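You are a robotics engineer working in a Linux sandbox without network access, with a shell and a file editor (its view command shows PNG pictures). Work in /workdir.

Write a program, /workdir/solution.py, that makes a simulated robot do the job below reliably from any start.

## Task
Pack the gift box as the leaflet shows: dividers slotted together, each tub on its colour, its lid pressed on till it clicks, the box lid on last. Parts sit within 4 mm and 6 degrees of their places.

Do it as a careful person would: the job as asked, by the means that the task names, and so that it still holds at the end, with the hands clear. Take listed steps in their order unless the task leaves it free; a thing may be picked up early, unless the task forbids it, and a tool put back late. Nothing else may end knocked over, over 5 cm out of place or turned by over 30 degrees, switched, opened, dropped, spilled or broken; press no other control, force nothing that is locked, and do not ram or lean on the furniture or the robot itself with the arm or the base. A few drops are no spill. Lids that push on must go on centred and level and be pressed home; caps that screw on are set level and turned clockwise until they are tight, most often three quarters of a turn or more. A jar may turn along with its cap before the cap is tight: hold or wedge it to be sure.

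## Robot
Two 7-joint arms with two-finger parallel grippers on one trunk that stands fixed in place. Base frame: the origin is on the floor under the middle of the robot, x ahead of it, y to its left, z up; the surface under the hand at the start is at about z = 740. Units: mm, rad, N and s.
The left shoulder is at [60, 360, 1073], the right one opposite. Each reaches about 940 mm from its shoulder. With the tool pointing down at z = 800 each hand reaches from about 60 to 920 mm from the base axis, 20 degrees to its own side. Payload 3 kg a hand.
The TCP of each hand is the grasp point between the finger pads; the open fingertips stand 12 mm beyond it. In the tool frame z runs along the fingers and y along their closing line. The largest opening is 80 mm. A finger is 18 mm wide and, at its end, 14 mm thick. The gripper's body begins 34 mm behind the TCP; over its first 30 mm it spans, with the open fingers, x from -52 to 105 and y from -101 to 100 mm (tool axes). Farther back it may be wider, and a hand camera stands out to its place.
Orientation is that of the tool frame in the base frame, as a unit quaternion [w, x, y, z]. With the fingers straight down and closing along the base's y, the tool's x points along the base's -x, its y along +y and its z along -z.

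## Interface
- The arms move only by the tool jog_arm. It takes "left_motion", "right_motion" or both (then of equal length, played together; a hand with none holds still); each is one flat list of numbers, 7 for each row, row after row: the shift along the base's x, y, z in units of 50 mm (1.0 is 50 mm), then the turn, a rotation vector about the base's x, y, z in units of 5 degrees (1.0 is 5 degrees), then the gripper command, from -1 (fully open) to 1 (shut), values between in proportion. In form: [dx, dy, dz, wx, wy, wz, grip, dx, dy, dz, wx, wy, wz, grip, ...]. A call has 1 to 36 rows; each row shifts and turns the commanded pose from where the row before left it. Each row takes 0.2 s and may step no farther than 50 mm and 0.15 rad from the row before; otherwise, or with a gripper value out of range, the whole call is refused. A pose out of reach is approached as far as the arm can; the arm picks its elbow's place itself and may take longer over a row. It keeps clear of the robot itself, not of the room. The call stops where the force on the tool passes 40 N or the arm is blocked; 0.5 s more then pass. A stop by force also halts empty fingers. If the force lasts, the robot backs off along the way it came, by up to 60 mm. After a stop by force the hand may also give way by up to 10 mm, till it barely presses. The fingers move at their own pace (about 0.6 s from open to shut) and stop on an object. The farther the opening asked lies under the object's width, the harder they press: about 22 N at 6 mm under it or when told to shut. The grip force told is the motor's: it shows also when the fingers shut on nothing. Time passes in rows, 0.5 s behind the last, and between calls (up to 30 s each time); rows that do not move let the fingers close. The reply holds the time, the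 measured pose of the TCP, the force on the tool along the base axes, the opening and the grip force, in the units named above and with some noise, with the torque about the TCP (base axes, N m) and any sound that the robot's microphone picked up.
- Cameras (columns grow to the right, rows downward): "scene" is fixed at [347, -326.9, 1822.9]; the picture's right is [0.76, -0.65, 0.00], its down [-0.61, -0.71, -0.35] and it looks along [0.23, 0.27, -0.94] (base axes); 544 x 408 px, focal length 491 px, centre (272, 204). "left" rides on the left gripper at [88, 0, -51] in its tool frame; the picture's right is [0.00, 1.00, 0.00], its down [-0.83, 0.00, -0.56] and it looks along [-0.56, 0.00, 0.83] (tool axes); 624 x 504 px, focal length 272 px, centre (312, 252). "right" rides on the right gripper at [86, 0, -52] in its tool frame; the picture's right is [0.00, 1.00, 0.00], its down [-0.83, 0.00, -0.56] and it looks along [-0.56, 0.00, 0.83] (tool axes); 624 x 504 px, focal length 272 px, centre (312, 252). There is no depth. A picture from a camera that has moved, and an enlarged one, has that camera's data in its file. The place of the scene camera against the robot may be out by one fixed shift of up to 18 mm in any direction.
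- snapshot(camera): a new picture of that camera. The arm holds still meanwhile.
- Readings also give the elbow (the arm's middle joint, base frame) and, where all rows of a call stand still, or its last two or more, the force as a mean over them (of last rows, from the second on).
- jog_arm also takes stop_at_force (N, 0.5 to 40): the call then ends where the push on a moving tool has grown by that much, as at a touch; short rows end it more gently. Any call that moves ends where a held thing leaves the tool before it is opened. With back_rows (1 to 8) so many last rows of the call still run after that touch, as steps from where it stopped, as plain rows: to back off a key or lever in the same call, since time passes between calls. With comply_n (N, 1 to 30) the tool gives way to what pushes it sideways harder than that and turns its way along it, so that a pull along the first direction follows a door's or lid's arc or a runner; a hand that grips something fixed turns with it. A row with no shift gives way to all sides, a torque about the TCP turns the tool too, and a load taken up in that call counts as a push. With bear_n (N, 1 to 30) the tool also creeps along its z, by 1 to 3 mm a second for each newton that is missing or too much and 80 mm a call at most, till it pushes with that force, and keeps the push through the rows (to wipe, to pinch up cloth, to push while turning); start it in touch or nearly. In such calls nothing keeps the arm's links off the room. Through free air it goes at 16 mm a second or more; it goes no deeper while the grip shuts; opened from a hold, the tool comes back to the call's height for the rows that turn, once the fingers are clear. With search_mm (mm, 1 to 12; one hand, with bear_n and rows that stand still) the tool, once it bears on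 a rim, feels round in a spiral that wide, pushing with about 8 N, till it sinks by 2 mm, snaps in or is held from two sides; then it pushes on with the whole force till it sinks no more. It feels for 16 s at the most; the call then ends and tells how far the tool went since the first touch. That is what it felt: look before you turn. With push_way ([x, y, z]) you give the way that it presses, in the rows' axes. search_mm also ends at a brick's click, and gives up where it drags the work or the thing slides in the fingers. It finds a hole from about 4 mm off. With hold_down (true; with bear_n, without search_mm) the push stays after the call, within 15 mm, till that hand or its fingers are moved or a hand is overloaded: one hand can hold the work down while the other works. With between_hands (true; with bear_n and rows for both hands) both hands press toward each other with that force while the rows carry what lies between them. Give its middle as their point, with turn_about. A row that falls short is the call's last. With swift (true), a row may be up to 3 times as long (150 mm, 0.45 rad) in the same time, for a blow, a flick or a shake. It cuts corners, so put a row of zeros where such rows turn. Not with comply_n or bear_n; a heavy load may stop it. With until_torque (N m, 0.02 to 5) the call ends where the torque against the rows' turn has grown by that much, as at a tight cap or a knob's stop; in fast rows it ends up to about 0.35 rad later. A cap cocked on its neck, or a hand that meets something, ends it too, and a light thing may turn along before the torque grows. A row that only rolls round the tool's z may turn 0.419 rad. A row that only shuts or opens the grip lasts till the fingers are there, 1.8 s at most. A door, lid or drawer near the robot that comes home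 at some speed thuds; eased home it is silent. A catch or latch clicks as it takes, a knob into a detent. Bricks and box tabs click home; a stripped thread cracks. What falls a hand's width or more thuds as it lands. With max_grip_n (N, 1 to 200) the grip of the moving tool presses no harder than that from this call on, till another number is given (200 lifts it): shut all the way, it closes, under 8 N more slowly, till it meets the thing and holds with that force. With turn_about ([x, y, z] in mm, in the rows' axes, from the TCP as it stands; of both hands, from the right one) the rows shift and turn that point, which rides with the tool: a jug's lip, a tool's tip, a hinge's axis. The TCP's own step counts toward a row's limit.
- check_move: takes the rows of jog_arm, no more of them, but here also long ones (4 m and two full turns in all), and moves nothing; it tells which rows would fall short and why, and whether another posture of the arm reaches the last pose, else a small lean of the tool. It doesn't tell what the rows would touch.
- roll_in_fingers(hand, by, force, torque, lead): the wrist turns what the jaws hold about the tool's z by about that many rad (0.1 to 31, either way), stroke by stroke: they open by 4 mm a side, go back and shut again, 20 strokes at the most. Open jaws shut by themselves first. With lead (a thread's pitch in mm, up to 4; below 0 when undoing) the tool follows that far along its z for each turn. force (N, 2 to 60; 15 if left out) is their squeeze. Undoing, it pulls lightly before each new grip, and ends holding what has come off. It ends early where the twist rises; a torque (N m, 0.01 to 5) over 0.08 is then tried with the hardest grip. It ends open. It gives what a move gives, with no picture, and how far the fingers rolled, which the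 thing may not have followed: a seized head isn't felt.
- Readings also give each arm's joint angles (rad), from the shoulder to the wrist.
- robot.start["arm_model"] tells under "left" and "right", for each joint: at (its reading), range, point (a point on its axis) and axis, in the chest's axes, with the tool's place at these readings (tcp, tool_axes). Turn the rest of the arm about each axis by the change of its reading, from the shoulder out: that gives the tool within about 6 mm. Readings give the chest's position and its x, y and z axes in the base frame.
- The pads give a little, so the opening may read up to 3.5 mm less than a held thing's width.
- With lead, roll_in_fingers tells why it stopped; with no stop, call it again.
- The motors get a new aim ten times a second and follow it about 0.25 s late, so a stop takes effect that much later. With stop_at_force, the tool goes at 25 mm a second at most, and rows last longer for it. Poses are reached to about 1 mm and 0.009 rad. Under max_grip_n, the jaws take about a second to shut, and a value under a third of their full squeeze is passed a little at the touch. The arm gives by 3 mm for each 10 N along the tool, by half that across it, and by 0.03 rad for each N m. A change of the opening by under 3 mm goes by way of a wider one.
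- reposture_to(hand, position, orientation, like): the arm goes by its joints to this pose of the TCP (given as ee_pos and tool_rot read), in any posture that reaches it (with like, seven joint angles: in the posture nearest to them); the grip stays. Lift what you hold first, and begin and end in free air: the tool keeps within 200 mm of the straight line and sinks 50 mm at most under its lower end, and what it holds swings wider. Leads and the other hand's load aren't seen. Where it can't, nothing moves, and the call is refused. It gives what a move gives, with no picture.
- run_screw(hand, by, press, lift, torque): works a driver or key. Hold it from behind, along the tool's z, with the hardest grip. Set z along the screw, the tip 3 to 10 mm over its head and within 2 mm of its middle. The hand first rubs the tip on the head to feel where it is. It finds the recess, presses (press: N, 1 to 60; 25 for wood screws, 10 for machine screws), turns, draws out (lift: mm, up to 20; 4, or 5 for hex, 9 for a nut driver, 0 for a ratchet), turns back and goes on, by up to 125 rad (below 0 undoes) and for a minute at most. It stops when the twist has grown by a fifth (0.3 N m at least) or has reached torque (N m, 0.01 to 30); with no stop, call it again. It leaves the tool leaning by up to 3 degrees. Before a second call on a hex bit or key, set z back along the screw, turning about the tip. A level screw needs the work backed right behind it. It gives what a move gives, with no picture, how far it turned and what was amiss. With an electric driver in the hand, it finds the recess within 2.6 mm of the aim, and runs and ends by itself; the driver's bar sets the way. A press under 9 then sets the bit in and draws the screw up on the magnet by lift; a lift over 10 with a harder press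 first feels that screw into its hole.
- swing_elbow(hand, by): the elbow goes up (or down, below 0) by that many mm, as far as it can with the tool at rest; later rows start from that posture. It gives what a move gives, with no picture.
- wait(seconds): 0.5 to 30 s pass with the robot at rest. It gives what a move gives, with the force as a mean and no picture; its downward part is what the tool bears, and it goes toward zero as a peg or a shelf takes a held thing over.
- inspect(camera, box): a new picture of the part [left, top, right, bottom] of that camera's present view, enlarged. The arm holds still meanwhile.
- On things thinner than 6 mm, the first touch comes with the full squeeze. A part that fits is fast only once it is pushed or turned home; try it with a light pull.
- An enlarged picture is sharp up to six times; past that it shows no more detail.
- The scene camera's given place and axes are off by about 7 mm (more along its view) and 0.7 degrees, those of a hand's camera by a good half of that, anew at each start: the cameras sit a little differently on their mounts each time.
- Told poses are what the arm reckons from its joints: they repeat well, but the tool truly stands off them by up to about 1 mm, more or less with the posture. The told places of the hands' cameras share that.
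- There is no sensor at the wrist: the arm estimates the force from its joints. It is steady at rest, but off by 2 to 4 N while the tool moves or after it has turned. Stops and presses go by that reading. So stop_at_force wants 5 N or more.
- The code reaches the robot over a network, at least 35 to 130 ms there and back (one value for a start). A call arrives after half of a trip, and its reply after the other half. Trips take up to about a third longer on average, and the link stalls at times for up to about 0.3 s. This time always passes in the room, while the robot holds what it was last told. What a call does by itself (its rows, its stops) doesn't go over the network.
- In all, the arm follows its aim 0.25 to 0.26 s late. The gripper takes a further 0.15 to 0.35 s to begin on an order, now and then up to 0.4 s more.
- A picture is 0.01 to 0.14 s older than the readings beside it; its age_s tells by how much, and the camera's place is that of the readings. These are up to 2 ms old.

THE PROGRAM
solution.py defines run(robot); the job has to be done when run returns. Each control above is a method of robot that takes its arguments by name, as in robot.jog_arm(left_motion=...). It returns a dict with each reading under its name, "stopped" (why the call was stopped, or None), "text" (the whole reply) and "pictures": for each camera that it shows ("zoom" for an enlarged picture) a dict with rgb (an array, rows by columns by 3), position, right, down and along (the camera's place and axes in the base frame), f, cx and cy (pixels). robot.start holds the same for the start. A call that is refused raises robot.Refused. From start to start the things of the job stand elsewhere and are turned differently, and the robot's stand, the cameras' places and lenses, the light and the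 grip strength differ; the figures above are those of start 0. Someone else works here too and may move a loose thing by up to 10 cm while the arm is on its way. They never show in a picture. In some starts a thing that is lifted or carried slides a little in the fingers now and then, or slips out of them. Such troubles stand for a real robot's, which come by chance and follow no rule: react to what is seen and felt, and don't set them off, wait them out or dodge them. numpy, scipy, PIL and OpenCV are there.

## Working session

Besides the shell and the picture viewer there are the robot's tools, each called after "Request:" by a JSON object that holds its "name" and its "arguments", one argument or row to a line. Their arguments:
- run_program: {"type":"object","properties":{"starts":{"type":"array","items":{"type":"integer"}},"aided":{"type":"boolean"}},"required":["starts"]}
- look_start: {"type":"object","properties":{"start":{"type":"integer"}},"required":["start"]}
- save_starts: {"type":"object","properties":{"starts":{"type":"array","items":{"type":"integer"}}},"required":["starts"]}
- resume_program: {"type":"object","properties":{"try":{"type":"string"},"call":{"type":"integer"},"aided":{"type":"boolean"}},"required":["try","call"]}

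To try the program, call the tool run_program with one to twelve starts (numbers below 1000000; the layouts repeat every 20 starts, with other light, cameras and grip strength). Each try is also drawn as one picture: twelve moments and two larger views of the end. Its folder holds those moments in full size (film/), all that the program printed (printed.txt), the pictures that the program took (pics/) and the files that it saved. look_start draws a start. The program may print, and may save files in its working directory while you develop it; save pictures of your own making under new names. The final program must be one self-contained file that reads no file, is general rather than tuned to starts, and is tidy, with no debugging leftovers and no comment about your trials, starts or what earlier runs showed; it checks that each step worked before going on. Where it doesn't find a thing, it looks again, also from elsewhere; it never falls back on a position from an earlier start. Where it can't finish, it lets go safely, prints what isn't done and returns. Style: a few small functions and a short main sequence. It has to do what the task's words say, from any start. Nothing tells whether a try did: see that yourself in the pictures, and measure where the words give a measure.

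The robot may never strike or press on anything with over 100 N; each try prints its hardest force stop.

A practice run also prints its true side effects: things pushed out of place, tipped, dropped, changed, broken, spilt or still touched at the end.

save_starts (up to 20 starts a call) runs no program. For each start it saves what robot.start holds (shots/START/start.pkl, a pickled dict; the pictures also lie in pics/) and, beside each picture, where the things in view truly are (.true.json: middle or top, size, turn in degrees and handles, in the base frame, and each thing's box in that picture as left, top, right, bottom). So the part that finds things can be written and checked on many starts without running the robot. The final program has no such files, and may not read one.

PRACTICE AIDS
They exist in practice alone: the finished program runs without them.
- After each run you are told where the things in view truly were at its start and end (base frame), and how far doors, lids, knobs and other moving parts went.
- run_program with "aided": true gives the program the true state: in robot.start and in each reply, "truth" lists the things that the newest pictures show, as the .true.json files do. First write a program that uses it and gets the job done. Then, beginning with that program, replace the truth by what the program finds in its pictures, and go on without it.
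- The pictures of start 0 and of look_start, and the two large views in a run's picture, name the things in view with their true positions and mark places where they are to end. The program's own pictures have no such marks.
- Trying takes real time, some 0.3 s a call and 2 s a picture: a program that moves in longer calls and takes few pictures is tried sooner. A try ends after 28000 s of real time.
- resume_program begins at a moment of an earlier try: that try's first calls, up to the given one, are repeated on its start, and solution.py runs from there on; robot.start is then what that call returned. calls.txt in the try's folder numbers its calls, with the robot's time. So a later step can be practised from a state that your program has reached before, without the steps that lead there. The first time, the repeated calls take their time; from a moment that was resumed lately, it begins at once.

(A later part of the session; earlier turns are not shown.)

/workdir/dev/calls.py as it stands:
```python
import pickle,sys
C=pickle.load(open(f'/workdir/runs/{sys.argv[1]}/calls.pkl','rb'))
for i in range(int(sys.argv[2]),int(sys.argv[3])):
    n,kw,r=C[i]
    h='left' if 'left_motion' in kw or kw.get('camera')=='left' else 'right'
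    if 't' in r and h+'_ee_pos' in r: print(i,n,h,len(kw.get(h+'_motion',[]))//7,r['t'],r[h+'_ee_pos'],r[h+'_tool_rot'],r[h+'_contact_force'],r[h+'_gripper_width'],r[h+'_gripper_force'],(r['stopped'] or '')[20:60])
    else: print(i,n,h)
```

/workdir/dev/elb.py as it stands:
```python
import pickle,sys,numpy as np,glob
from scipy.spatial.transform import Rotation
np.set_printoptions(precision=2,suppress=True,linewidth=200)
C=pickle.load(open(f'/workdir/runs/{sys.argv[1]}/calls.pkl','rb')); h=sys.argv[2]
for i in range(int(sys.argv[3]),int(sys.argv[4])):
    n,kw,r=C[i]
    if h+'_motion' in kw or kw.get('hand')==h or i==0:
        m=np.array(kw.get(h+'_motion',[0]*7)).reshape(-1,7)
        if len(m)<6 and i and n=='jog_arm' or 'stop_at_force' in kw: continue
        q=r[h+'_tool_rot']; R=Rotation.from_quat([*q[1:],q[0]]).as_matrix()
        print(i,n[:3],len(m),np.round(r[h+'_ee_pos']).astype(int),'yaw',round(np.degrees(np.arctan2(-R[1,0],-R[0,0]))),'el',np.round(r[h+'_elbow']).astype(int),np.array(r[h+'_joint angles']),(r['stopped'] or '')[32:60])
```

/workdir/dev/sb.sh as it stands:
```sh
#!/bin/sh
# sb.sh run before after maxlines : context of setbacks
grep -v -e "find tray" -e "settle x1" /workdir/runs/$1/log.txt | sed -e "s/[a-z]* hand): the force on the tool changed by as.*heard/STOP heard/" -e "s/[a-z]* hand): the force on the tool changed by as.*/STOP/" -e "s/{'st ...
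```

```bash
cd /workdir; sh dev/sb.sh 014_start19 8 14 60; echo ------; sh dev/sb.sh 014_start12 10 8 70
```

```text
 find walnut tub [503. 464. -0.]
 find almond tub [580. 209. 0.]
 find pistachio tub [623. 450. 0.]
 #86 S'left'}
 fit sight pistachio tub m=0.90 at [624.1 450.9 739.9] h=-45.0 tilt=0.0 moved [-0.1 0.3 -0.1] err [0.1 -0.1 -0.2] 0.0s
 pick pistachio tub [624.1 450.9 739.9] yaw -45 lean 0.0
 #88 t=170.6 left [623.9, 449.8, 779.1] F [0.2, 1.2, 1.0] w 70.0 f8} 
 #90 t=174.1 left [624.0, 450.2, 841.5] F [-1.1, -0.2, -1.1] w 0.0 {} ft hand): the held thing left the tool; the comman
!! SETBACK the left hand was stopped: stopped in row 4 (left hand): the held thing left the tool; the commanded pose is now the measured one
 #93 S'left'}
 fit fitted box m=0.64 at [605.9 37.6 739.8] h=-4.3 tilt=0.0 moved [0.4 0.4 -0.1] err [-0.1 -0.4 -0.2] dyaw 0.7 0.0s
 #95 S'left'}
 find raisin tub [462. 47. -0.]
 find cashew tub [446. 159. -0.]
 find date tub [622. 305. -0.]
 find walnut tub [503. 464. 0.]
 find almond tub [580. 208. -0.]
 find pistachio tub [634. 459. 0.]
 #97 S'left'}
 fit sight pistachio tub m=0.79 at [633.8 460.2 740. ] h=-45.0 tilt=0.0 moved [-0.8 0. -0. ] err [-0.2 0.2 -0.1] 0.0s
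 pick pistachio tub [633.8 460.2 740. ] yaw -45 lean 0.0
 #99 t=193.2 left [633.9, 460.3, 779.6] F [2.6, -0.6, -1.0] w 70.0 f8} 
 #103 S'left'}
------
== confirm call 55
 #58 S'left'}
 #59 S'right'}
 fit fitted box m=0.80 at [528.3 -20.4 739.8] h=0.3 tilt=0.0 moved [0.1 -0.3 0. ] err [0.3 -0.4 -0.2] dyaw 0.3 0.0s
 fit confirm short divider m=0.66 at [528.4 -54.9 743.7] h=0.3 tilt=0.6 moved [-0. -0.3 -0.1] err [-0.4 -0.9 -0.3] dyaw 0.3 0.0s
== pack_divider short divider call 59
 #62 S'left'}
 find short divider [635. 285. -94.]
 #64 S'left'}
 fit sight short divider m=0.30 at [634. 281.9 748.2] h=-94.9 tilt=0.0 moved [2.7 -0.7 0. ] err [2. -4.1 0.2] dyaw -0.9 ttilt 10 0.2s
!! SETBACK the short divider is not where it was
 #68 S'left'}
 fit fitted box m=0.62 at [529.2 -20.8 739.7] h=0.3 tilt=0.0 moved [0.9 -0.4 -0.1] err [1.2 -0.8 -0.3] dyaw 0.3 0.0s
 #70 S'left'}
 find short divider [635. 285. -94.]
 #72 S'left'}
 fit sight short divider m=0.44 at [630.3 290.9 748.2] h=-93.8 tilt=0.0 moved [-5.6 -5.1 -0. ] err [-1.7 4.9 0.2] dyaw 0.2 ttilt 10 0.2s
 #74 S'left'}
 fit sight short divider m=0.36 at [630.4 290.3 748.2] h=-94.2 tilt=0.0 moved [0.6 0.1 0. ] err [-1.6 4.3 0.2] dyaw -0.2 ttilt 10 0.2s
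!! SETBACK the short divider is not where it was
 #78 S'left'}
 fit fitted box m=0.70 at [528.7 -20.9 739.5] h=0.2 tilt=0.0 moved [-0.5 -0.1 -0.2] err [0.7 -0.9 -0.5] dyaw 0.2 0.0s
 #80 S'left'}
 find short divider [635. 285. -93.]
 #82 S'left'}
 fit sight short divider m=0.29 at [635.2 283.6 748.1] h=-93.8 tilt=0.0 moved [1.4 0.5 0. ] err [3.2 -2.4 0.1] dyaw 0.2 ttilt 10 0.2s
!! SETBACK the short divider is not where it was
 #86 S'left'}
 fit fitted box m=0.65 at [529.2 -20.9 739.4] h=0.4 tilt=0.0 moved [0.4 -0. -0.1] err [1.2 -0.9 -0.6] dyaw 0.4 0.0s
 #88 S'left'}
 find short divider [635. 285. -94.]
 #90 S'left'}
 fit sight short divider m=0.45 at [630. 285.6 748.1] h=-94.2 tilt=0.0 moved [-0.4 -5. -0. ] err [-2. -0.4 0.1] dyaw -0.2 ttilt 10 0.2s
 #92 S'left'}
 fit sight short divider m=0.37 at [630.3 285.9 748.1] h=-94.4 tilt=0.0 moved [-0.3 0.3 0. ] err [-1.7 -0.1 0.1] dyaw -0.4 ttilt 10 0.2s
!! SETBACK the short divider is not where it was
 #96 S'left'}
 fit fitted box m=0.71 at [529. -21. 739.2] h=0.3 tilt=0.0 moved [-0.2 -0.1 -0.2] err [1. -1. -0.8] dyaw 0.3 0.0s
 #98 S'left'}
 find short divider [635. 286. -94.]
 #100 S'left'}
 fit sight short divider m=0.34 at [633.9 283.2 747.9] h=-94.9 tilt=0.0 moved [3. -0.9 0. ] err [1.9 -2.8 -0.1] dyaw -0.9 ttilt 10 0.2s
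!! SETBACK the short divider is not where it was
 #104 S'left'}
 fit fitted box m=0.73 at [528.8 -20.8 739.1] h=0.2 tilt=0.0 moved [-0.3 0.2 -0.2] err [0.8 -0.8 -0.9] dyaw 0.2 0.0s
 #106 S'left'}
 find short divider [634. 286. -93.]
 #108 S'left'}
 fit sight short divider m=0.33 at [633.8 282. 748.1] h=-95.0 tilt=0.0 moved [3.7 -0.5 0. ] err [1.8 -4. 0.1] dyaw -1.0 ttilt 10 0.2s
!! SETBACK the short divider is not where it was
real 233 calls 111
```

```bash
cd /workdir; sh dev/sb.sh 014_start16 12 6 90; python dev/stat.py 013 014
```

```text
 fit fitted box m=0.80 at [510.5 -89.1 739.8] h=5.5 tilt=0.0 moved [0.1 -0.3 0. ] err [-0.5 -1.1 -0.2] dyaw 0.5 0.0s
 fit confirm long divider m=0.76 at [510.1 -89.2 744.2] h=-84.9 tilt=0.2 moved [0.1 -0.3 0.5] err [-0.9 -0.2 0.2] dyaw -0.9 0.0s
== pack_divider short divider call 38
 #41 S'left'}
 find short divider [589. 202. -86.] [623. 204. -86.] [588. 230. -86.] [591. 177. -86.]
 #43 S'left'}
 fit sight short divider m=0.84 at [589.1 201.9 748.3] h=-86.4 tilt=0.0 moved [-0.2 -0.4 0. ] err [0.1 -1.1 0.3] dyaw -0.4 0.0s
 pick short divider [589.1 201.9 748.3] yaw -86 lean 0.0
 #45 t=94.4 left [587.1, 237.1, 771.7] F [0.4, 0.4, 1.5] w 20.0 f8} 
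 #50 S'left'}
 #51 S'right'}
 fit as_held short divider m=0.29 at [514.4 -144.3 804. ] h=5.1 tilt=0.1 moved [-1.3 -0.2 -1.6] err [0.4 -1.2 16. ] dyaw -0.9 ttilt 17 0.4s
!! SETBACK the short divider is not seen in the hand
 #54 t=117.7 left [587.4, 237.9, 801.6] F [0.1, 1.4, -0.2] w 1.8 f7} STOP
 #60 S'left'}
 fit fitted box m=0.60 at [511. -90.1 739.7] h=5.3 tilt=0.0 moved [0.5 -1. -0. ] err [1. -1.1 -0.3] dyaw 0.3 0.2s
 #62 S'left'}
 find short divider [590. 206. -87.] [624. 202. -86.]
 #64 S'left'}
--
 #159 t=326.4 left [544.3, -88.4, 783.6] F [0.6, 0.7, -0.9] w 50.7 f7} STOP
== confirm call 161
 #163 S'left'}
 fit fitted box m=0.77 at [509.5 -91.2 739.3] h=5.6 tilt=0.0 moved [0.1 0. 0.1] err [-0.5 -1.2 -0.7] dyaw -0.4 0.0s
 fit confirm almond tub m=0.74 at [543.6 -88.3 743.3] h=-39.4 tilt=0.4 moved [0.5 -0.1 -0. ] err [-0.3 -1.4 -0.8] 0.0s
== pack_tub call 163
 #165 S'left'}
 find cashew tub [372. -43. 0.]
 find raisin tub [393. 120. 0.]
 find date tub [486. 116. -0.]
 #167 S'left'}
 fit sight date tub m=0.18 at [484.2 116.1 744. ] h=-45.0 tilt=0.0 moved [-0.9 -0.8 -0. ] err [45.2 -63.9 -0.1] 0.5s
!! SETBACK the date tub is not where it was
 #170 S'left'}
 fit fitted box m=0.60 at [511.9 -91.8 739.3] h=5.7 tilt=0.0 moved [2.3 -0.8 -0. ] err [1.9 -1.8 -0.7] dyaw -0.3 0.0s
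 #172 S'left'}
 find cashew tub [372. -43. 0.]
 find date tub [439. 177. -0.]
 #174 S'left'}
 fit sight date tub m=0.75 at [438.5 178.6 743.9] h=-45.0 tilt=0.0 moved [-1.7 0.2 -0.1] err [-0.5 -1.4 -0.2] 0.0s
 pick date tub [438.5 178.6 743.9] yaw -45 lean 0.0
 #176 t=358.7 left [438.8, 178.8, 790.6] F [-0.5, 1.0, -0.5] w 69.7 f8} STOP
!! SETBACK the fingers met something beside the date tub
 #180 S'left'}
 fit fitted box m=0.66 at [511.9 -91.5 739.3] h=5.7 tilt=0.0 moved [0. 0.3 -0. ] err [1.9 -1.5 -0.7] dyaw -0.3 0.0s
 #182 S'left'}
 find cashew tub [372. -44. 0.]
 find raisin tub [393. 122. 0.]
 find date tub [440. 180. 0.]
--
 #218 t=435.0 left [392.5, 120.7, 782.8] F [-0.5, 1.6, 0.2] w 69.7 f8} 
 #222 S'left'}
 fit as_held raisin tub m=0.59 at [468.7 -27. 801.8] h=-39.6 tilt=0.0 moved [-1.3 -0.3 0.2] err [-0.3 -1. -0.3] 0.6s
 fit fitted box m=0.55 at [510. -91.2 739.4] h=5.6 tilt=0.0 moved [0.4 0.1 0.1] err [0. -1.2 -0.6] dyaw -0.4 0.3s
 settle x2 [-0.03 0.71 -0.11 -0.1 0.04 -0.26] goal [470.7 -27.5 814.7]
 #225 t=447.6 left [471.1, -27.8, 783.0] F [1.0, -0.6, 0.6] w 50.7 f7} STOP
== confirm call 227
 #229 S'left'}
 fit fitted box m=0.65 at [510.1 -91.2 739.3] h=5.5 tilt=0.0 moved [0.1 0.1 -0.1] err [0.1 -1.2 -0.7] dyaw -0.5 0.0s
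 fit confirm raisin tub m=0.68 at [470.3 -27.7 743.2] h=-39.5 tilt=0.5 moved [1. -0.3 -0.1] err [-0.6 -0.7 -0.9] 0.1s
== close_tub pistachio call 229
 #230 t=455.3 left [450.3, 276.4, 992.4] F [-0.5, -0.7, 1.3] w 60.6 {} eft hand): the arm was blocked (forearm on somethi
!! SETBACK the left hand was stopped: stopped in row 13 (left hand): the arm was blocked (forearm on something outside); the commanded pose is now the
 #232 S'left'}
 fit fitted box m=0.61 at [512.3 -91.5 739.2] h=5.6 tilt=0.0 moved [2.2 -0.5 -0. ] err [2.3 -1.5 -0.8] dyaw -0.4 0.0s
 #233 t=460.2 left [446.0, 263.6, 1005.9] F [-0.1, -1.9, 2.2] w 79.8 {} ft hand): the arm was blocked (forearm on somethin
!! SETBACK the left hand was stopped: stopped in row 9 (left hand): the arm was blocked (forearm on something outside); the commanded pose is now the 
 #234 t=461.4 left [450.2, 279.1, 999.4] F [0.2, -0.1, 1.3] w 79.8 {} ft hand): the arm was blocked (forearm on somethin
!! SETBACK the left hand was stopped: stopped in row 3 (left hand): the arm was blocked (forearm on something outside); the commanded pose is now the 
 #236 S'left'}
 fit fitted box m=0.63 at [512. -91.9 739.2] h=5.7 tilt=0.0 moved [-0.3 -0.3 -0. ] err [2. -1.9 -0.8] dyaw -0.3 0.0s
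 #237 t=467.2 left [448.8, 277.6, 999.7] F [0.2, -1.1, 2.0] w 79.8 {} eft hand): the arm was blocked (forearm on somethi
!! SETBACK the left hand was stopped: stopped in row 10 (left hand): the arm was blocked (forearm on something outside); the commanded pose is now the
 #239 S'left'}
 fit fitted box m=0.62 at [512. -91.9 739.2] h=5.7 tilt=0.0 moved [-0. -0. -0.] err [2. -1.9 -0.8] dyaw -0.3 0.0s
 #242 S'right'}
 find tub lid [504. -340. 0.] [504. -416. -0.] [423. -340. 0.] [373. -494. -0.] [423. -263. -0.] [504. -263. 0.]
 find box lid [659. -341. -0.]
 #244 S'right'}
--
 fit sight tub lid m=0.86 at [423.2 -263.4 743.9] h=45.0 tilt=0.0 moved [0.6 1.1 -0.1] err [0.2 0.6 -0.6] 0.0s
 pick tub lid [423.2 -263.4 743.9] yaw 45 lean 0.0
 #344 t=649.8 right [423.2, -263.4, 758.2] F [-1.4, -0.3, -0.9] w 61.1 f8} 
 #348 S'right'}
 fit as_held tub lid m=0.82 at [555.8 2.8 836.7] h=50.3 tilt=1.3 moved [-1. 0.2 1.1] err [-0.1 -0.1 0.2] 0.0s
 fit fitted box m=0.85 at [510.9 -89.4 738.4] h=5.3 tilt=0.0 moved [1. 2. -0.2] err [0.9 0.6 -1.6] dyaw -0.7 0.1s
 fit place cashew tub m=0.78 at [537.1 -18.8 742.8] h=-39.7 tilt=0.0 moved [-0.9 -1.1 0.4] err [0.1 0.2 -1.3] 0.0s
 #350 t=660.0 right [538.4, -17.7, 793.6] F [-1.6, 2.1, -3.0] w 52.3 f7} STOP heard: snap
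 #353 S'right'}
 fit as_held tub lid m=0.86 at [555.7 4.6 834.2] h=50.3 tilt=0.1 moved [-0.2 -0.1 -1.1] err [-0.3 0.6 0.7] ttilt 1 0.0s
MOVED 013_start8 375 tub lid [-0.4  5.5  0. ] m 0.39
SLIDE 014_start10 30 long divider [ -2.6   0.4 -20.2] tilt 6.9 m 0.50
SLIDE 014_start10 34 long divider [-0.2 -0.  -2.8] tilt 5.4 m 0.72
SLIDE 014_start10 59 short divider [-0.5  0.2 -3.7] tilt 3.4 m 0.82
SLIDE 014_start10 80 short divider [ 0.4  0.2 -9.1] tilt 2.0 m 0.73
MOVED 014_start12 72 short divider [-5.6 -5.1 -0. ] m 0.44
MOVED 014_start12 90 short divider [-0.4 -5.  -0. ] m 0.45
SLIDE 014_start17 80 short divider [ 0.7 -0.  -4.3] tilt 0.6 m 0.69
as_held box lid        n= 12 m 0.55/0.72 tilt [0.6 1.7] mvxy [0.5 0.8 1. ] mvz [-2.1 -0.7 -0.1] exy [1.4 2.1 2.6] ez [-1.9 -1.4 -0.6]
as_held long divider   n= 23 m 0.49/0.66 tilt [0.6 6.9] mvxy [1.1 2.9 9.6] mvz [-20.2  -0.9   3.9] exy [0.5 1.  1. ] ez [-2.7 -0.9  3.5]
as_held short divider  n= 53 m 0.29/0.68 tilt [1.  3.4] mvxy [ 1.2  9.  14.4] mvz [-9.1 -0.9  5.1] exy [0.6 1.3 1.7] ez [-3.9 -0.9 16. ]
as_held tub            n= 85 m 0.55/0.67 tilt [0.4 1.1] mvxy [0.5 1.  2. ] mvz [-1.9  0.   1.7] exy [0.8 1.2 2.2] ez [-1.  -0.2  0.6]
as_held tub lid        n= 97 m 0.67/0.77 tilt [1.1 1.7] mvxy [0.7 1.1 2. ] mvz [-1.1  0.7  2. ] exy [0.7 1.3 1.8] ez [-0.2  0.5  1.3]
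calibratebox            n=108 m 0.67/0.82 tilt [0.4 0.9] mvxy [0.4 0.9 1.8] mvz [-0.1  1.1  3.6] exy [ 3.5  5.8 13.4] ez [-11.1  -0.8   9.1]
confirm box lid        n= 12 m 0.75/0.82 tilt [0.4 0.9] mvxy [0.8 1.4 1.9] mvz [-1.6 -0.9 -0.2] exy [1.3 2.3 2.4] ez [-2.  -1.6 -1.2]
confirm long divider   n= 20 m 0.49/0.58 tilt [0.5 1.3] mvxy [0.6 3.1 6.8] mvz [-4.5 -0.2  1.3] exy [1.2 2.4 6.8] ez [-4.6 -0.4  1.2]
confirm short divider  n= 53 m 0.45/0.55 tilt [0.7 5.1] mvxy [1.5 5.6 7.2] mvz [-5.5 -1.3  0.6] exy [1.7 5.3 7.1] ez [-5.6 -1.7  0.5]
confirm tub            n= 85 m 0.65/0.78 tilt [0.4 1.3] mvxy [0.7 1.4 4.5] mvz [-0.4  0.2  1.1] exy [0.7 1.4 1.8] ez [-1.3 -0.4  0.8]
confirm tub lid        n= 95 m 0.76/0.88 tilt [0.8 1.1] mvxy [1.  3.6 5.3] mvz [-0.4  0.5  1.8] exy [0.6 1.6 2.4] ez [-0.4  0.2  0.8]
find_boxbox            n=140 m 0.12/0.75 tilt [0.1 0.4] mvxy [ 5.6 11.9 15.2] mvz [-14.   -4.    7.8] exy [ 3.6 13.7 24.3] ez [-14.   -3.9   7.8]
fitted  box            n=580 m 0.05/0.73 tilt [0. 0.] mvxy [ 0.4  1.4 10.2] mvz [-0.5  0.   0.4] exy [ 0.8  1.7 22.9] ez [-1.6 -0.3  0.4]
place   tub            n= 83 m 0.20/0.86 tilt [0. 0.] mvxy [0.8 1.8 3.2] mvz [0.  0.1 0.4] exy [0.8 1.5 2.1] ez [-1.3 -0.2  0.3]
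sight   box lid        n= 15 m 0.56/0.73 tilt [0. 0.] mvxy [1.5 2.8 3.6] mvz [-0.2 -0.2  0. ] exy [2.  2.7 3.9] ez [-0.2  0.1  0.3]
sight   long divider   n= 29 m 0.47/0.77 tilt [0. 0.] mvxy [1.7 3.  5.7] mvz [0. 0. 0.] exy [0.9 6.7 9. ] ez [-4.6 -0.3  0.4]
sight   short divider  n=102 m 0.29/0.56 tilt [0. 0.] mvxy [2.8 8.1 9.9] mvz [0. 0. 0.] exy [ 5.5 12.3 14.2] ez [-5.6 -2.1  0.7]
sight   tub            n= 89 m 0.18/0.78 tilt [0. 0.] mvxy [0.9 2.1 3.2] mvz [-0.3 -0.1  0.2] exy [0.6 1.1 1.5] ez [-0.4 -0.2  0.1]
sight   tub lid        n= 95 m 0.31/0.89 tilt [0. 0.] mvxy [0.9 1.4 5.5] mvz [-0.4  0.   0.3] exy [0.7 1.3 4.8] ez [-17.5  -0.5   0.4]
```

```bash
cd /workdir; cat > dev/tr.py <<'E'
import pickle,sys,numpy as np
# tr.py RUN name from to : truth track
C=pickle.load(open(f'/workdir/runs/{sys.argv[1]}/calls.pkl','rb')); last=None
for i in range(int(sys.argv[3]),min(int(sys.argv[4]),len(C))):
    r=C[i][2]
    cur=[(t['name'],t['centre'],t['yaw'],t['tilt']) for t in r.get('truth') or [] if sys.argv[2] in t['name']]
    if cur and cur!=last: print(i,C[i][0][:4],r.get('t'),*cur); last=cur
E
python dev/tr.py 014_start12 divider 0 70; python dev/calls.py 014_start12 19 48; cat runs/014_start12/printed.txt | head
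```

```text
0 star 0.0 ('long divider', [659.0, 286.0, 761.0], -91.0, 0) ('short divider', [625.0, 287.0, 761.0], -91.0, 0) ('short divider', [591.0, 287.0, 761.0], -91.0, 0)
25 jog_ 55.1 ('long divider', [661.0, 286.0, 761.0], -92.0, 0) ('short divider', [628.0, 287.0, 761.0], -92.0, 8) ('short divider', [594.0, 288.0, 761.0], -92.0, 8)
26 jog_ 56.5 ('long divider', [661.0, 286.0, 823.0], -92.0, 0) ('short divider', [629.0, 287.0, 761.0], -92.0, 8) ('short divider', [595.0, 288.0, 761.0], -92.0, 8)
27 jog_ 59.8 ('long divider', [508.0, -20.0, 819.0], -90.0, 0) ('short divider', [629.0, 287.0, 761.0], -92.0, 8) ('short divider', [595.0, 288.0, 761.0], -92.0, 8)
28 jog_ 62.6 ('long divider', [509.0, -19.0, 819.0], -90.0, 0) ('short divider', [629.0, 287.0, 761.0], -92.0, 8) ('short divider', [595.0, 288.0, 761.0], -92.0, 8)
29 snap None ('long divider', [508.0, -19.0, 819.0], -90.0, 0) ('short divider', [629.0, 287.0, 761.0], -92.0, 8) ('short divider', [595.0, 288.0, 761.0], -92.0, 8)
30 snap None ('long divider', [509.0, -19.0, 819.0], -90.0, 0) ('short divider', [629.0, 287.0, 761.0], -92.0, 8) ('short divider', [595.0, 288.0, 761.0], -92.0, 8)
31 jog_ 64.4 ('long divider', [528.0, -20.0, 790.0], -90.0, 1) ('short divider', [629.0, 287.0, 761.0], -92.0, 8) ('short divider', [595.0, 288.0, 761.0], -92.0, 8)
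32 jog_ 68.2 ('long divider', [529.0, -20.0, 757.0], -90.0, 0) ('short divider', [629.0, 287.0, 761.0], -92.0, 8) ('short divider', [595.0, 288.0, 761.0], -92.0, 8)
33 jog_ 70.0 ('long divider', [528.0, -20.0, 757.0], -90.0, 0) ('short divider', [629.0, 287.0, 761.0], -92.0, 8) ('short divider', [595.0, 288.0, 761.0], -92.0, 8)
46 jog_ 93.4 ('long divider', [528.0, -20.0, 757.0], -90.0, 0) ('short divider', [632.0, 286.0, 761.0], -94.0, 10) ('short divider', [596.0, 288.0, 761.0], -93.0, 0)
47 jog_ 94.8 ('long divider', [528.0, -20.0, 757.0], -90.0, 0) ('short divider', [632.0, 286.0, 761.0], -94.0, 10) ('short divider', [596.0, 288.0, 824.0], -93.0, 0)
48 jog_ 99.6 ('long divider', [528.0, -20.0, 757.0], -90.0, 0) ('short divider', [632.0, 286.0, 761.0], -94.0, 10) ('short divider', [526.0, -73.0, 820.0], 0.0, 0)
52 jog_ 106.5 ('long divider', [528.0, -20.0, 757.0], -90.0, 0) ('short divider', [632.0, 286.0, 761.0], -94.0, 10) ('short divider', [529.0, -54.0, 789.0], 0.0, 1)
53 jog_ 110.3 ('long divider', [529.0, -20.0, 757.0], -90.0, 0) ('short divider', [632.0, 286.0, 761.0], -94.0, 10) ('short divider', [529.0, -54.0, 757.0], 0.0, 0)
19 jog_arm left 21 44.0 [568.3, 259.9, 930.2] [-0.042, 0.0, 0.999, -0.001] [0.8, 0.3, 0.2] 79.9 0.0 
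20 snapshot left
21 jog_arm left 21 49.4 [640.3, 355.3, 832.8] [0.002, 0.706, 0.708, 0.0] [-4.2, -0.5, -1.9] 19.8 0.1 
22 snapshot left
23 jog_arm left 4 51.0 [661.5, 356.9, 791.9] [-0.001, 0.72, 0.694, -0.001] [-3.8, -0.4, -2.0] 19.8 0.0 
24 jog_arm left 10 53.5 [663.6, 355.2, 770.6] [-0.001, 0.717, 0.697, 0.002] [0.4, -0.1, -0.5] 19.8 0.1 
25 jog_arm left 3 55.1 [663.5, 355.2, 770.7] [-0.001, 0.717, 0.697, 0.002] [0.2, -0.1, -0.3] 2.2 21.5 
26 jog_arm left 4 56.5 [662.8, 355.6, 832.6] [-0.001, 0.717, 0.697, 0.002] [0.3, -0.1, 0.4] 2.2 21.0 
27 jog_arm left 13 59.8 [508.5, 50.1, 828.5] [0.001, 0.708, 0.706, 0.001] [-0.2, 0.0, 0.1] 2.2 21.0 
28 jog_arm right 15 62.6 [373.2, -86.6, 961.4] [0.174, -0.002, 0.985, -0.001] [0.7, 1.1, 0.9] 79.9 0.1 
29 snapshot left
30 snapshot right
31 jog_arm left 4 64.4 [527.9, 50.1, 799.7] [0.001, 0.705, 0.709, -0.002] [0.1, -0.1, 1.1] 2.2 20.6 
32 jog_arm left 16 68.2 [528.5, 49.5, 766.6] [0.002, 0.708, 0.707, 0.0] [-1.0, 0.7, 5.4] 2.2 20.9 
33 jog_arm left 3 70.0 [528.5, 49.5, 766.7] [0.002, 0.708, 0.707, 0.001] [-0.1, 0.0, -0.5] 12.2 0.1 
34 jog_arm left 5 71.7 [527.9, 49.8, 836.7] [0.004, 0.708, 0.707, -0.002] [-0.2, 0.5, -1.0] 12.2 0.0 
35 jog_arm left 3 72.9 [508.6, 51.7, 829.2] [-0.001, 0.707, 0.707, -0.003] [1.1, 0.0, -0.8] 12.2 0.1 
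36 jog_arm right 5 73.7 [373.3, -85.4, 960.4] [0.174, -0.003, 0.985, 0.0] [0.5, -0.1, 1.7] 79.9 0.0 
37 snapshot left
38 snapshot right
39 jog_arm right 13 77.3 [467.9, -399.9, 1000.2] [-0.002, 0.003, 1.0, -0.001] [-0.2, -0.5, -0.2] 79.9 0.1 
40 jog_arm left 21 82.1 [569.3, 260.0, 929.6] [-0.047, 0.003, 0.999, 0.003] [3.0, 0.4, 0.4] 79.6 0.0 
41 snapshot left
42 jog_arm left 21 87.4 [578.3, 321.8, 833.5] [0.001, 0.717, 0.697, -0.003] [-0.4, 0.4, -1.4] 20.2 0.0 
43 snapshot left
44 jog_arm left 4 89.2 [598.7, 319.8, 793.5] [-0.001, 0.731, 0.683, 0.001] [-0.1, -0.5, 0.3] 20.2 0.0 
45 jog_arm left 10 91.8 [598.2, 319.7, 770.4] [-0.001, 0.728, 0.686, 0.001] [0.6, 0.2, -1.6] 20.2 0.0 
46 jog_arm left 3 93.4 [598.3, 319.7, 770.5] [-0.001, 0.728, 0.686, 0.001] [1.0, 0.2, -1.8] 2.2 21.3 
47 jog_arm left 4 94.8 [598.4, 319.8, 833.1] [0.001, 0.728, 0.686, -0.001] [0.4, 0.1, -1.7] 2.2 20.7 
Setback: the short divider is not where it was
Setback: the short divider is not where it was
Setback: the short divider is not where it was
Setback: the short divider is not where it was
Setback: the short divider is not where it was
Setback: the short divider is not where it was
Not done: short divider, tub, tub, tub, tub, tub, tub, lid on the pistachio tub, lid on the walnut tub, lid on the almond tub, lid on the date tub, lid on the cashew tub, lid on the raisin tub, box lid
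```

```bash
cd /workdir; python dev/tr.py 014_start16 divider 38 70; python dev/calls.py 014_start16 43 60;  python dev/tr.py 014_start16 "gift box" 229 500 | cut -c1-150; grep -n "^!!" runs/014_start16/log.txt | cut -c1-150
```

```text
38 snap None ('long divider', [511.0, -89.0, 757.0], -84.0, 0) ('short divider', [623.0, 205.0, 761.0], -86.0, 0) ('short divider', [589.0, 203.0, 761.0], -86.0, 0)
46 jog_ 96.0 ('long divider', [511.0, -89.0, 757.0], -84.0, 0) ('short divider', [623.0, 205.0, 761.0], -86.0, 0) ('short divider', [589.0, 203.0, 761.0], -87.0, 0)
47 jog_ 97.4 ('long divider', [511.0, -89.0, 757.0], -84.0, 0) ('short divider', [623.0, 205.0, 761.0], -86.0, 0) ('short divider', [588.0, 205.0, 805.0], -87.0, 18)
48 jog_ 102.2 ('long divider', [510.0, -89.0, 757.0], -85.0, 0) ('short divider', [623.0, 205.0, 761.0], -86.0, 0) ('short divider', [514.0, -143.0, 801.0], 5.0, 17)
49 jog_ 107.3 ('long divider', [510.0, -89.0, 757.0], -85.0, 0) ('short divider', [623.0, 205.0, 761.0], -86.0, 0) ('short divider', [514.0, -143.0, 801.0], 6.0, 17)
52 jog_ 109.2 ('long divider', [510.0, -89.0, 757.0], -85.0, 0) ('short divider', [623.0, 205.0, 761.0], -86.0, 0) ('short divider', [514.0, -143.0, 807.0], 6.0, 17)
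53 jog_ 114.0 ('long divider', [510.0, -89.0, 757.0], -85.0, 0) ('short divider', [623.0, 205.0, 761.0], -86.0, 0) ('short divider', [589.0, 205.0, 806.0], -86.0, 17)
54 jog_ 117.7 ('long divider', [510.0, -89.0, 757.0], -85.0, 0) ('short divider', [623.0, 203.0, 761.0], -86.0, 0) ('short divider', [589.0, 204.0, 777.0], -87.0, 13)
55 jog_ 119.1 ('long divider', [510.0, -89.0, 757.0], -85.0, 0) ('short divider', [623.0, 203.0, 761.0], -86.0, 0) ('short divider', [589.0, 207.0, 761.0], -87.0, 0)
67 jog_ 146.7 ('long divider', [510.0, -89.0, 757.0], -85.0, 0) ('short divider', [623.0, 203.0, 761.0], -86.0, 0) ('short divider', [589.0, 207.0, 761.0], -86.0, 0)
68 jog_ 148.1 ('long divider', [510.0, -89.0, 757.0], -85.0, 0) ('short divider', [623.0, 203.0, 761.0], -86.0, 0) ('short divider', [589.0, 208.0, 823.0], -86.0, 0)
69 jog_ 152.9 ('long divider', [510.0, -89.0, 757.0], -85.0, 0) ('short divider', [623.0, 203.0, 761.0], -86.0, 0) ('short divider', [516.0, -144.0, 818.0], 5.0, 0)
43 snapshot left
44 jog_arm left 4 91.8 [587.1, 236.6, 792.6] [0.001, 0.684, 0.73, 0.001] [0.1, 1.5, -1.1] 20.0 0.0 
45 jog_arm left 10 94.4 [587.1, 237.1, 771.7] [0.0, 0.687, 0.727, 0.001] [0.4, 0.4, 1.5] 20.0 0.2 
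46 jog_arm left 3 96.0 [587.1, 236.8, 771.8] [0.002, 0.687, 0.727, -0.002] [-0.3, -0.3, 0.4] 2.1 28.8 
47 jog_arm left 4 97.4 [586.6, 237.2, 833.0] [0.001, 0.687, 0.727, -0.002] [0.0, -1.8, 0.0] 1.6 27.6 
48 jog_arm left 21 102.2 [480.7, -147.0, 828.5] [0.002, -0.044, 0.999, -0.001] [-1.2, 0.0, 3.4] 1.8 27.9 
49 jog_arm right 22 107.3 [530.4, -297.7, 952.6] [-0.138, 0.724, -0.658, -0.155] [2.4, 0.6, -6.7] 80.1 0.1 
50 snapshot left
51 snapshot right
52 jog_arm left 3 109.2 [480.9, -146.9, 833.6] [-0.001, -0.048, 0.999, 0.0] [-1.1, 0.5, 3.5] 1.8 28.4 
53 jog_arm left 21 114.0 [587.2, 237.5, 833.3] [0.0, 0.683, 0.73, -0.001] [1.1, -2.4, 0.2] 1.8 27.8 
54 jog_arm left 27 117.7 [587.4, 237.9, 801.6] [0.003, 0.686, 0.727, -0.003] [0.1, 1.4, -0.2] 1.8 28.0 eft hand): the force on the tool changed
55 jog_arm left 3 119.1 [587.2, 237.4, 801.5] [0.003, 0.686, 0.727, 0.001] [-0.3, 1.3, 1.7] 11.7 0.0 
56 jog_arm left 4 120.5 [586.5, 237.2, 840.6] [0.003, 0.686, 0.727, 0.001] [-1.3, 0.7, -0.6] 11.7 0.1 
57 jog_arm left 20 125.1 [450.7, 291.1, 999.5] [0.001, 0.001, 1.0, -0.004] [-1.9, 2.8, 2.8] 11.7 0.1 
58 jog_arm right 22 130.1 [450.8, -469.7, 999.9] [0.0, 0.002, 1.0, 0.003] [-0.9, -0.9, -0.7] 80.1 0.1 
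59 jog_arm left 10 132.7 [401.0, 80.5, 1059.0] [-0.046, -0.001, 0.999, 0.001] [-2.8, 2.6, 2.6] 80.1 0.0 
229 snap None ('gift box', [510.0, -90.0, 755.0], -84.0, 0) ('gift box lid', [658.0, -340.0, 767.0], -90.0, 0)
274 jog_ 532.0 ('gift box', [510.0, -90.0, 755.0], -85.0, 0) ('gift box lid', [658.0, -340.0, 767.0], -90.0, 0)
334 jog_ 632.1 ('gift box', [510.0, -90.0, 755.0], -84.0, 0) ('gift box lid', [658.0, -340.0, 767.0], -90.0, 0)
350 jog_ 660.0 ('gift box', [510.0, -90.0, 755.0], -85.0, 0) ('gift box lid', [658.0, -340.0, 767.0], -90.0, 0)
354 jog_ 665.6 ('gift box', [479.0, -173.0, 755.0], -87.0, 0) ('gift box lid', [658.0, -340.0, 767.0], -90.0, 0)
61:!! SETBACK the short divider is not seen in the hand
187:!! SETBACK the date tub is not where it was
199:!! SETBACK the fingers met something beside the date tub
260:!! SETBACK the left hand was stopped: stopped in row 13 (left hand): the arm was blocked (forearm on something outside); the commanded pose is now
264:!! SETBACK the left hand was stopped: stopped in row 9 (left hand): the arm was blocked (forearm on something outside); the commanded pose is now 
266:!! SETBACK the left hand was stopped: stopped in row 3 (left hand): the arm was blocked (forearm on something outside); the commanded pose is now 
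270:!! SETBACK the left hand was stopped: stopped in row 10 (left hand): the arm was blocked (forearm on something outside); the commanded pose is now
398:!! SETBACK the cashew tub is not in its place
400:!! SETBACK the right hand was stopped: stopped in row 10 (right hand): the force on the tool passed its limit at 42 N (the readings are from after
415:!! SETBACK the right hand was stopped: stopped in row 4 (right hand): the force on the tool passed its limit at 44 N (the readings are from after 
426:!! SETBACK the right hand was stopped: stopped in row 4 (right hand): the force on the tool passed its limit at 61 N (the readings are from after 
437:!! SETBACK the right hand was stopped: stopped in row 4 (right hand): the force on the tool passed its limit at 59 N (the readings are from after 
447:!! SETBACK the tub lid is not where it was
```

```bash
cd /workdir; python dev/tr.py 014_start10 "long divider" 22 38; python dev/tr.py 014_start10 "short divider" 48 84 | cut -c1-140;  python dev/tr.py 014_start17 "short divider" 70 84 | cut -c1-140; python dev/tr.py 013_start5 "long divider" 22 32;  python dev/tr.py 014_start19 "pistachio" 86 95; sed -n 18,32p runs/014_start12/log.txt | cut -c1-160
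```

```text
22 snap None ('long divider', [767.0, 250.0, 761.0], -90.0, 0)
26 jog_ 54.8 ('long divider', [767.0, 252.0, 800.0], -90.0, 12)
27 jog_ 58.0 ('long divider', [599.0, -20.0, 795.0], -89.0, 12)
28 jog_ 60.9 ('long divider', [599.0, -19.0, 795.0], -89.0, 12)
31 jog_ 64.7 ('long divider', [509.0, -58.0, 816.0], -93.0, 5)
35 jog_ 68.6 ('long divider', [489.0, -55.0, 818.0], -94.0, 0)
48 jog_ 89.9 ('short divider', [733.0, 250.0, 761.0], -90.0, 0) ('short divider', [699.0, 250.0, 761.0], -90.0, 0)
54 jog_ 100.7 ('short divider', [733.0, 250.0, 761.0], -90.0, 0) ('short divider', [699.0, 250.0, 761.0], -90.0, 1)
55 jog_ 102.0 ('short divider', [733.0, 250.0, 761.0], -90.0, 0) ('short divider', [698.0, 250.0, 824.0], -90.0, 0)
56 jog_ 106.6 ('short divider', [733.0, 250.0, 761.0], -90.0, 0) ('short divider', [504.0, -110.0, 816.0], -5.0, 4)
60 jog_ 112.9 ('short divider', [733.0, 250.0, 761.0], -90.0, 0) ('short divider', [504.0, -90.0, 790.0], -5.0, 0)
61 jog_ 116.7 ('short divider', [733.0, 250.0, 761.0], -90.0, 0) ('short divider', [504.0, -91.0, 757.0], -5.0, 0)
76 jog_ 142.5 ('short divider', [733.0, 250.0, 822.0], -90.0, 0) ('short divider', [504.0, -91.0, 757.0], -5.0, 0)
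77 jog_ 147.1 ('short divider', [509.0, -42.0, 814.0], -5.0, 5) ('short divider', [504.0, -91.0, 757.0], -5.0, 0)
81 jog_ 153.6 ('short divider', [510.0, -23.0, 793.0], -5.0, 3) ('short divider', [504.0, -91.0, 757.0], -5.0, 0)
82 jog_ 157.4 ('short divider', [510.0, -24.0, 759.0], -4.0, 2) ('short divider', [503.0, -92.0, 757.0], -4.0, 0)
83 jog_ 159.0 ('short divider', [509.0, -24.0, 757.0], -4.0, 0) ('short divider', [503.0, -92.0, 757.0], -4.0, 0)
70 snap None ('short divider', [674.0, 260.0, 761.0], -88.0, 0) ('short divider', [566.0, -47.0, 757.0], 5.0, 0)
75 jog_ 145.3 ('short divider', [675.0, 260.0, 761.0], -89.0, 0) ('short divider', [566.0, -47.0, 757.0], 5.0, 0)
76 jog_ 146.7 ('short divider', [674.0, 260.0, 822.0], -89.0, 0) ('short divider', [566.0, -47.0, 757.0], 5.0, 0)
77 jog_ 151.6 ('short divider', [563.0, 1.0, 816.0], 4.0, 0) ('short divider', [566.0, -47.0, 757.0], 5.0, 0)
81 jog_ 158.7 ('short divider', [560.0, 21.0, 790.0], 4.0, 0) ('short divider', [566.0, -47.0, 757.0], 5.0, 0)
82 jog_ 162.3 ('short divider', [560.0, 21.0, 758.0], 5.0, 1) ('short divider', [566.0, -47.0, 757.0], 5.0, 0)
83 jog_ 164.0 ('short divider', [561.0, 21.0, 757.0], 5.0, 0) ('short divider', [566.0, -47.0, 757.0], 5.0, 0)
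22 snap None ('long divider', [759.0, 267.0, 761.0], -86.0, 0)
86 snap None ('pistachio tub', [624.0, 451.0, 761.0], -101.0, 0)
89 jog_ 172.2 ('pistachio tub', [623.0, 451.0, 761.0], -102.0, 0)
90 jog_ 174.1 ('pistachio tub', [634.0, 460.0, 761.0], -103.0, 0)
  #14 snapshot {'camera': 'left'}
    fit find_box box m=0.74 at [528.3 -20.  734.2] h=-0.4 tilt=0.1 moved [ 4.3 -4.  -5.8] err [ 0.3  0.  -5.8] dyaw -0.4 ttilt 0 0.0s
    fit find_box box m=0.72 at [528.3 -20.  734.1] h=-0.4 tilt=0.1 moved [ 6.3  8.  -5.9] err [ 0.3  0.  -5.9] dyaw -0.4 ttilt 0 0.0s
    fit calibrate box m=0.78 at [528.2 -20.5 735.1] h=-0.1 tilt=0.6 moved [-0.1 -0.5  0.9] err [ 0.2 -0.6 -4.9] dyaw -0.1 ttilt 0 0.1s
  #16 snapshot {'camera': 'left'}
    fit find_box box m=0.73 at [529.  -20.1 734.1] h=-0.3 tilt=0.2 moved [ 3.   3.9 -5.9] err [ 1.  -0.2 -5.9] dyaw -0.3 ttilt 0 0.0s
    fit find_box box m=0.71 at [529.  -20.1 734.1] h=-0.3 tilt=0.3 moved [  3.  -10.1  -5.9] err [ 1.  -0.2 -5.9] dyaw -0.3 ttilt 0 0.0s
    fit calibrate box m=0.78 at [528.8 -20.5 735.9] h=-0.2 tilt=0.6 moved [-0.3 -0.3  1.8] err [ 0.8 -0.6 -4.1] dyaw -0.2 ttilt 0 0.1s
  #18 snapshot {'camera': 'left'}
    fit find_box box m=0.80 at [529.1 -19.2 732.5] h=-0.2 tilt=0.2 moved [ 1.1  0.8 -7.5] err [ 1.1  0.8 -7.5] dyaw -0.2 ttilt 0 0.0s
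    fit find_box box m=0.83 at [529.1 -19.2 732.5] h=-0.2 tilt=0.2 moved [ -0.9 -11.2  -7.5] err [ 1.1  0.8 -7.5] dyaw -0.2 ttilt 0 0.0s
    fit calibrate box m=0.76 at [528.2 -19.2 736.1] h=-0.3 tilt=0.6 moved [-0.9 -0.   3.6] err [ 0.1  0.7 -3.9] dyaw -0.3 ttilt 0 0.1s
    mount 0.66 1.26 -3.91 -0.262 -0.139 -0.374 box [528.2 -20.4 740. ] 0.02 err [ 0.2 -0.4  0. ] dyaw 0.0 ttilt 0
== pack_divider long divider  call 18
  #20 snapshot {'camera': 'left'}
```

```bash
cd /workdir; sed -n 385,450p runs/014_start16/log.txt | sed -e 's/  */ /g' | cut -c1-170 | head -24; python dev/calls.py 014_start16 346 360 | cut -c1-150; python dev/elb.py 014_start16 right 300 360
```

```text
 pick tub lid [ 423.2 -263.4 743.9] yaw 45 lean 0.0
 settle x1 [-0. -0.22 -1.15 -0.19 0.17 -0.03] goal [ 423.2 -263.4 779.9]
 #344 t=649.8 right [423.2, -263.4, 758.2] F [-1.4, -0.3, -0.9] w 61.1 {'stop_at_force': 8} 
 #348 snapshot {'camera': 'right'}
 fit as_held tub lid m=0.82 at [555.8 2.8 836.7] h=50.3 tilt=1.3 moved [-1. 0.2 1.1] err [-0.1 -0.1 0.2] ttilt 0 0.0s
 fit fitted box m=0.85 at [510.9 -89.4 738.4] h=5.3 tilt=0.0 moved [ 1. 2. -0.2] err [ 0.9 0.6 -1.6] dyaw -0.7 ttilt 0 0.1s
 fit place cashew tub m=0.78 at [537.1 -18.8 742.8] h=-39.7 tilt=0.0 moved [-0.9 -1.1 0.4] err [ 0.1 0.2 -1.3] ttilt 0 0.0s
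 settle x1 [ 0.02 0.74 -0.55 -0.02 0.05 -0.03] goal [537.7 -18.4 807.9]
 #350 t=660.0 right [538.4, -17.7, 793.6] F [-1.6, 2.1, -3.0] w 52.3 {'stop_at_force': 7} ght hand): the force on the tool changed by as muc heard: snap
 #353 snapshot {'camera': 'right'}
 fit as_held tub lid m=0.86 at [555.7 4.6 834.2] h=50.3 tilt=0.1 moved [-0.2 -0.1 -1.1] err [-0.3 0.6 0.7] ttilt 1 0.0s
 fit fitted box m=0.43 at [510.1 -88.9 738.5] h=6.1 tilt=0.0 moved [-0.7 0.5 0.1] err [ 0.1 1.1 -1.5] dyaw 1.1 ttilt 0 0.1s
 fit place cashew tub m=0.20 at [536.3 -19.6 742.5] h=-38.9 tilt=0.0 moved [ 0.9 -1.7 0. ] err [-19.7 -24.6 -56.6] ttilt 1 0.2s
!! SETBACK the cashew tub is not in its place
 #354 t=665.6 right [453.2, -208.2, 836.2] F [-2.1, 0.7, -1.4] w 52.8 {} ight hand): the force on the tool passed its limit heard: pop
!! SETBACK the right hand was stopped: stopped in row 10 (right hand): the force on the tool passed its limit at 42 N (the readings are from after the stop); the commande
 #356 t=668.6 right [423.7, -262.7, 815.8] F [-2.5, -0.3, -1.3] w 52.5 {'stop_at_force': 7} ght hand): the force on the tool changed by as muc
 #362 snapshot {'camera': 'left'}
 fit fitted box m=0.05 at [510.3 -89. 738.5] h=5.9 tilt=0.0 moved [ 0.2 -0.1 0. ] err [31.3 84. -1.5] dyaw 2.9 ttilt 0 0.1s
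 fit fitted box m=0.68 at [ 480.1 -174.4 740. ] h=3.1 tilt=0.0 moved [ 2.1 -0.5 -0. ] err [ 1.1 -1.4 -0. ] dyaw 0.1 ttilt 0 0.0s
 fit fitted box m=0.40 at [ 480.4 -167.6 740. ] h=4.0 tilt=0.0 moved [-0.2 -5.7 -0. ] err [ 1.4 5.4 -0. ] dyaw 1.0 ttilt 0 0.2s
 fit fitted box m=0.25 at [ 478.9 -150.1 740. ] h=3.3 tilt=0.0 moved [ 2.9 -0.3 -0. ] err [-0.1 22.9 -0. ] dyaw 0.3 ttilt 0 0.2s
 #365 snapshot {'camera': 'right'}
 find tray [ 451. -403. 3.]
346 jog_arm right 4 652.8 [422.9, -263.6, 819.3] [0.0, -0.384, 0.923, -0.001] [-2.3, 0.6, -2.7] 52.3 28.4 
347 jog_arm right 12 655.9 [556.7, 3.4, 849.6] [-0.003, -0.425, 0.905, 0.002] [-1.4, 1.3, -0.5] 52.3 28.3 
348 snapshot right
349 jog_arm right 4 657.6 [537.7, -19.1, 808.4] [0.009, -0.425, 0.905, 0.004] [-0.7, -0.4, 0.3] 52.3 28.1 
350 jog_arm right 11 660.0 [538.4, -17.7, 793.6] [0.009, -0.425, 0.905, 0.004] [-1.6, 2.1, -3.0] 52.3 27.8 ght hand): the force on the tool changed
351 jog_arm right 3 661.3 [538.3, -18.3, 807.6] [0.009, -0.425, 0.905, 0.004] [-0.5, -0.5, -2.3] 52.3 27.4 
352 jog_arm right 4 662.7 [556.3, 5.3, 848.2] [0.009, -0.425, 0.905, 0.004] [-1.9, -0.1, -1.5] 52.3 27.9 
353 snapshot right
354 jog_arm right 12 665.6 [453.2, -208.2, 836.2] [0.013, -0.395, 0.919, 0.003] [-2.1, 0.7, -1.4] 52.8 28.1 ight hand): the force on the tool passed
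355 jog_arm right 5 667.2 [424.5, -261.7, 820.5] [0.008, -0.385, 0.923, 0.003] [0.6, 2.1, 5.0] 52.5 28.5 
356 jog_arm right 27 668.6 [423.7, -262.7, 815.8] [0.005, -0.382, 0.924, 0.001] [-2.5, -0.3, -1.3] 52.5 28.0 ght hand): the force on the tool changed
357 jog_arm right 3 670.2 [424.4, -261.5, 816.0] [0.003, -0.382, 0.924, -0.002] [-1.7, -1.7, -1.6] 62.7 0.0 
358 jog_arm right 3 671.4 [423.7, -261.6, 839.5] [0.002, -0.382, 0.924, -0.001] [-1.6, 0.1, -3.5] 62.7 0.0 
359 jog_arm right 3 672.6 [423.9, -261.5, 840.5] [0.003, -0.382, 0.924, -0.002] [-0.9, -1.3, -2.5] 62.7 0.0 
303 jog 14 [ 471 -430 1059] yaw 0 el [ 108 -215 1362] [-1.39 -0.55  1.1   2.29  0.4   1.4  -0.53] 
305 jog 12 [ 393 -473  812] yaw 45 el [ 141 -454 1375] [-1.42  0.18  0.93  2.83 -0.64  0.24 -0.65] 
311 jog 17 [564 -64 850] yaw 50 el [ 301 -366 1293] [-0.28  0.64  0.83  2.05 -0.69  0.76  0.11] 
321 jog 16 [ 469 -432 1059] yaw 0 el [  85 -282 1389] [-1.04 -0.35  0.83  2.31  0.18  1.33 -0.35] 
323 jog 12 [ 525 -396  816] yaw 45 el [ 215 -467 1340] [-0.9   0.4   0.73  2.47 -0.64  0.45 -0.4 ] 
329 jog 13 [495 -72 850] yaw 50 el [ 262 -357 1330] [-0.3   0.47  0.85  2.29 -0.62  0.63  0.14] 
339 jog 16 [ 470 -432 1059] yaw 0 el [  84 -286 1390] [-1.02 -0.34  0.8   2.31  0.17  1.33 -0.34] 
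341 jog 12 [ 445 -243  815] yaw 45 el [ 207 -394 1363] [-0.63  0.27  0.8   2.68 -0.62  0.34 -0.04] 
347 jog 12 [557   3 850] yaw 50 el [ 309 -323 1281] [-0.08  0.68  0.75  1.93 -0.64  0.79  0.16] 
354 jog 12 [ 453 -208  836] yaw 47 el [ 197 -378 1369] [-0.61  0.23  0.88  2.65 -0.49  0.36 -0.09] the force on the tool passed
```

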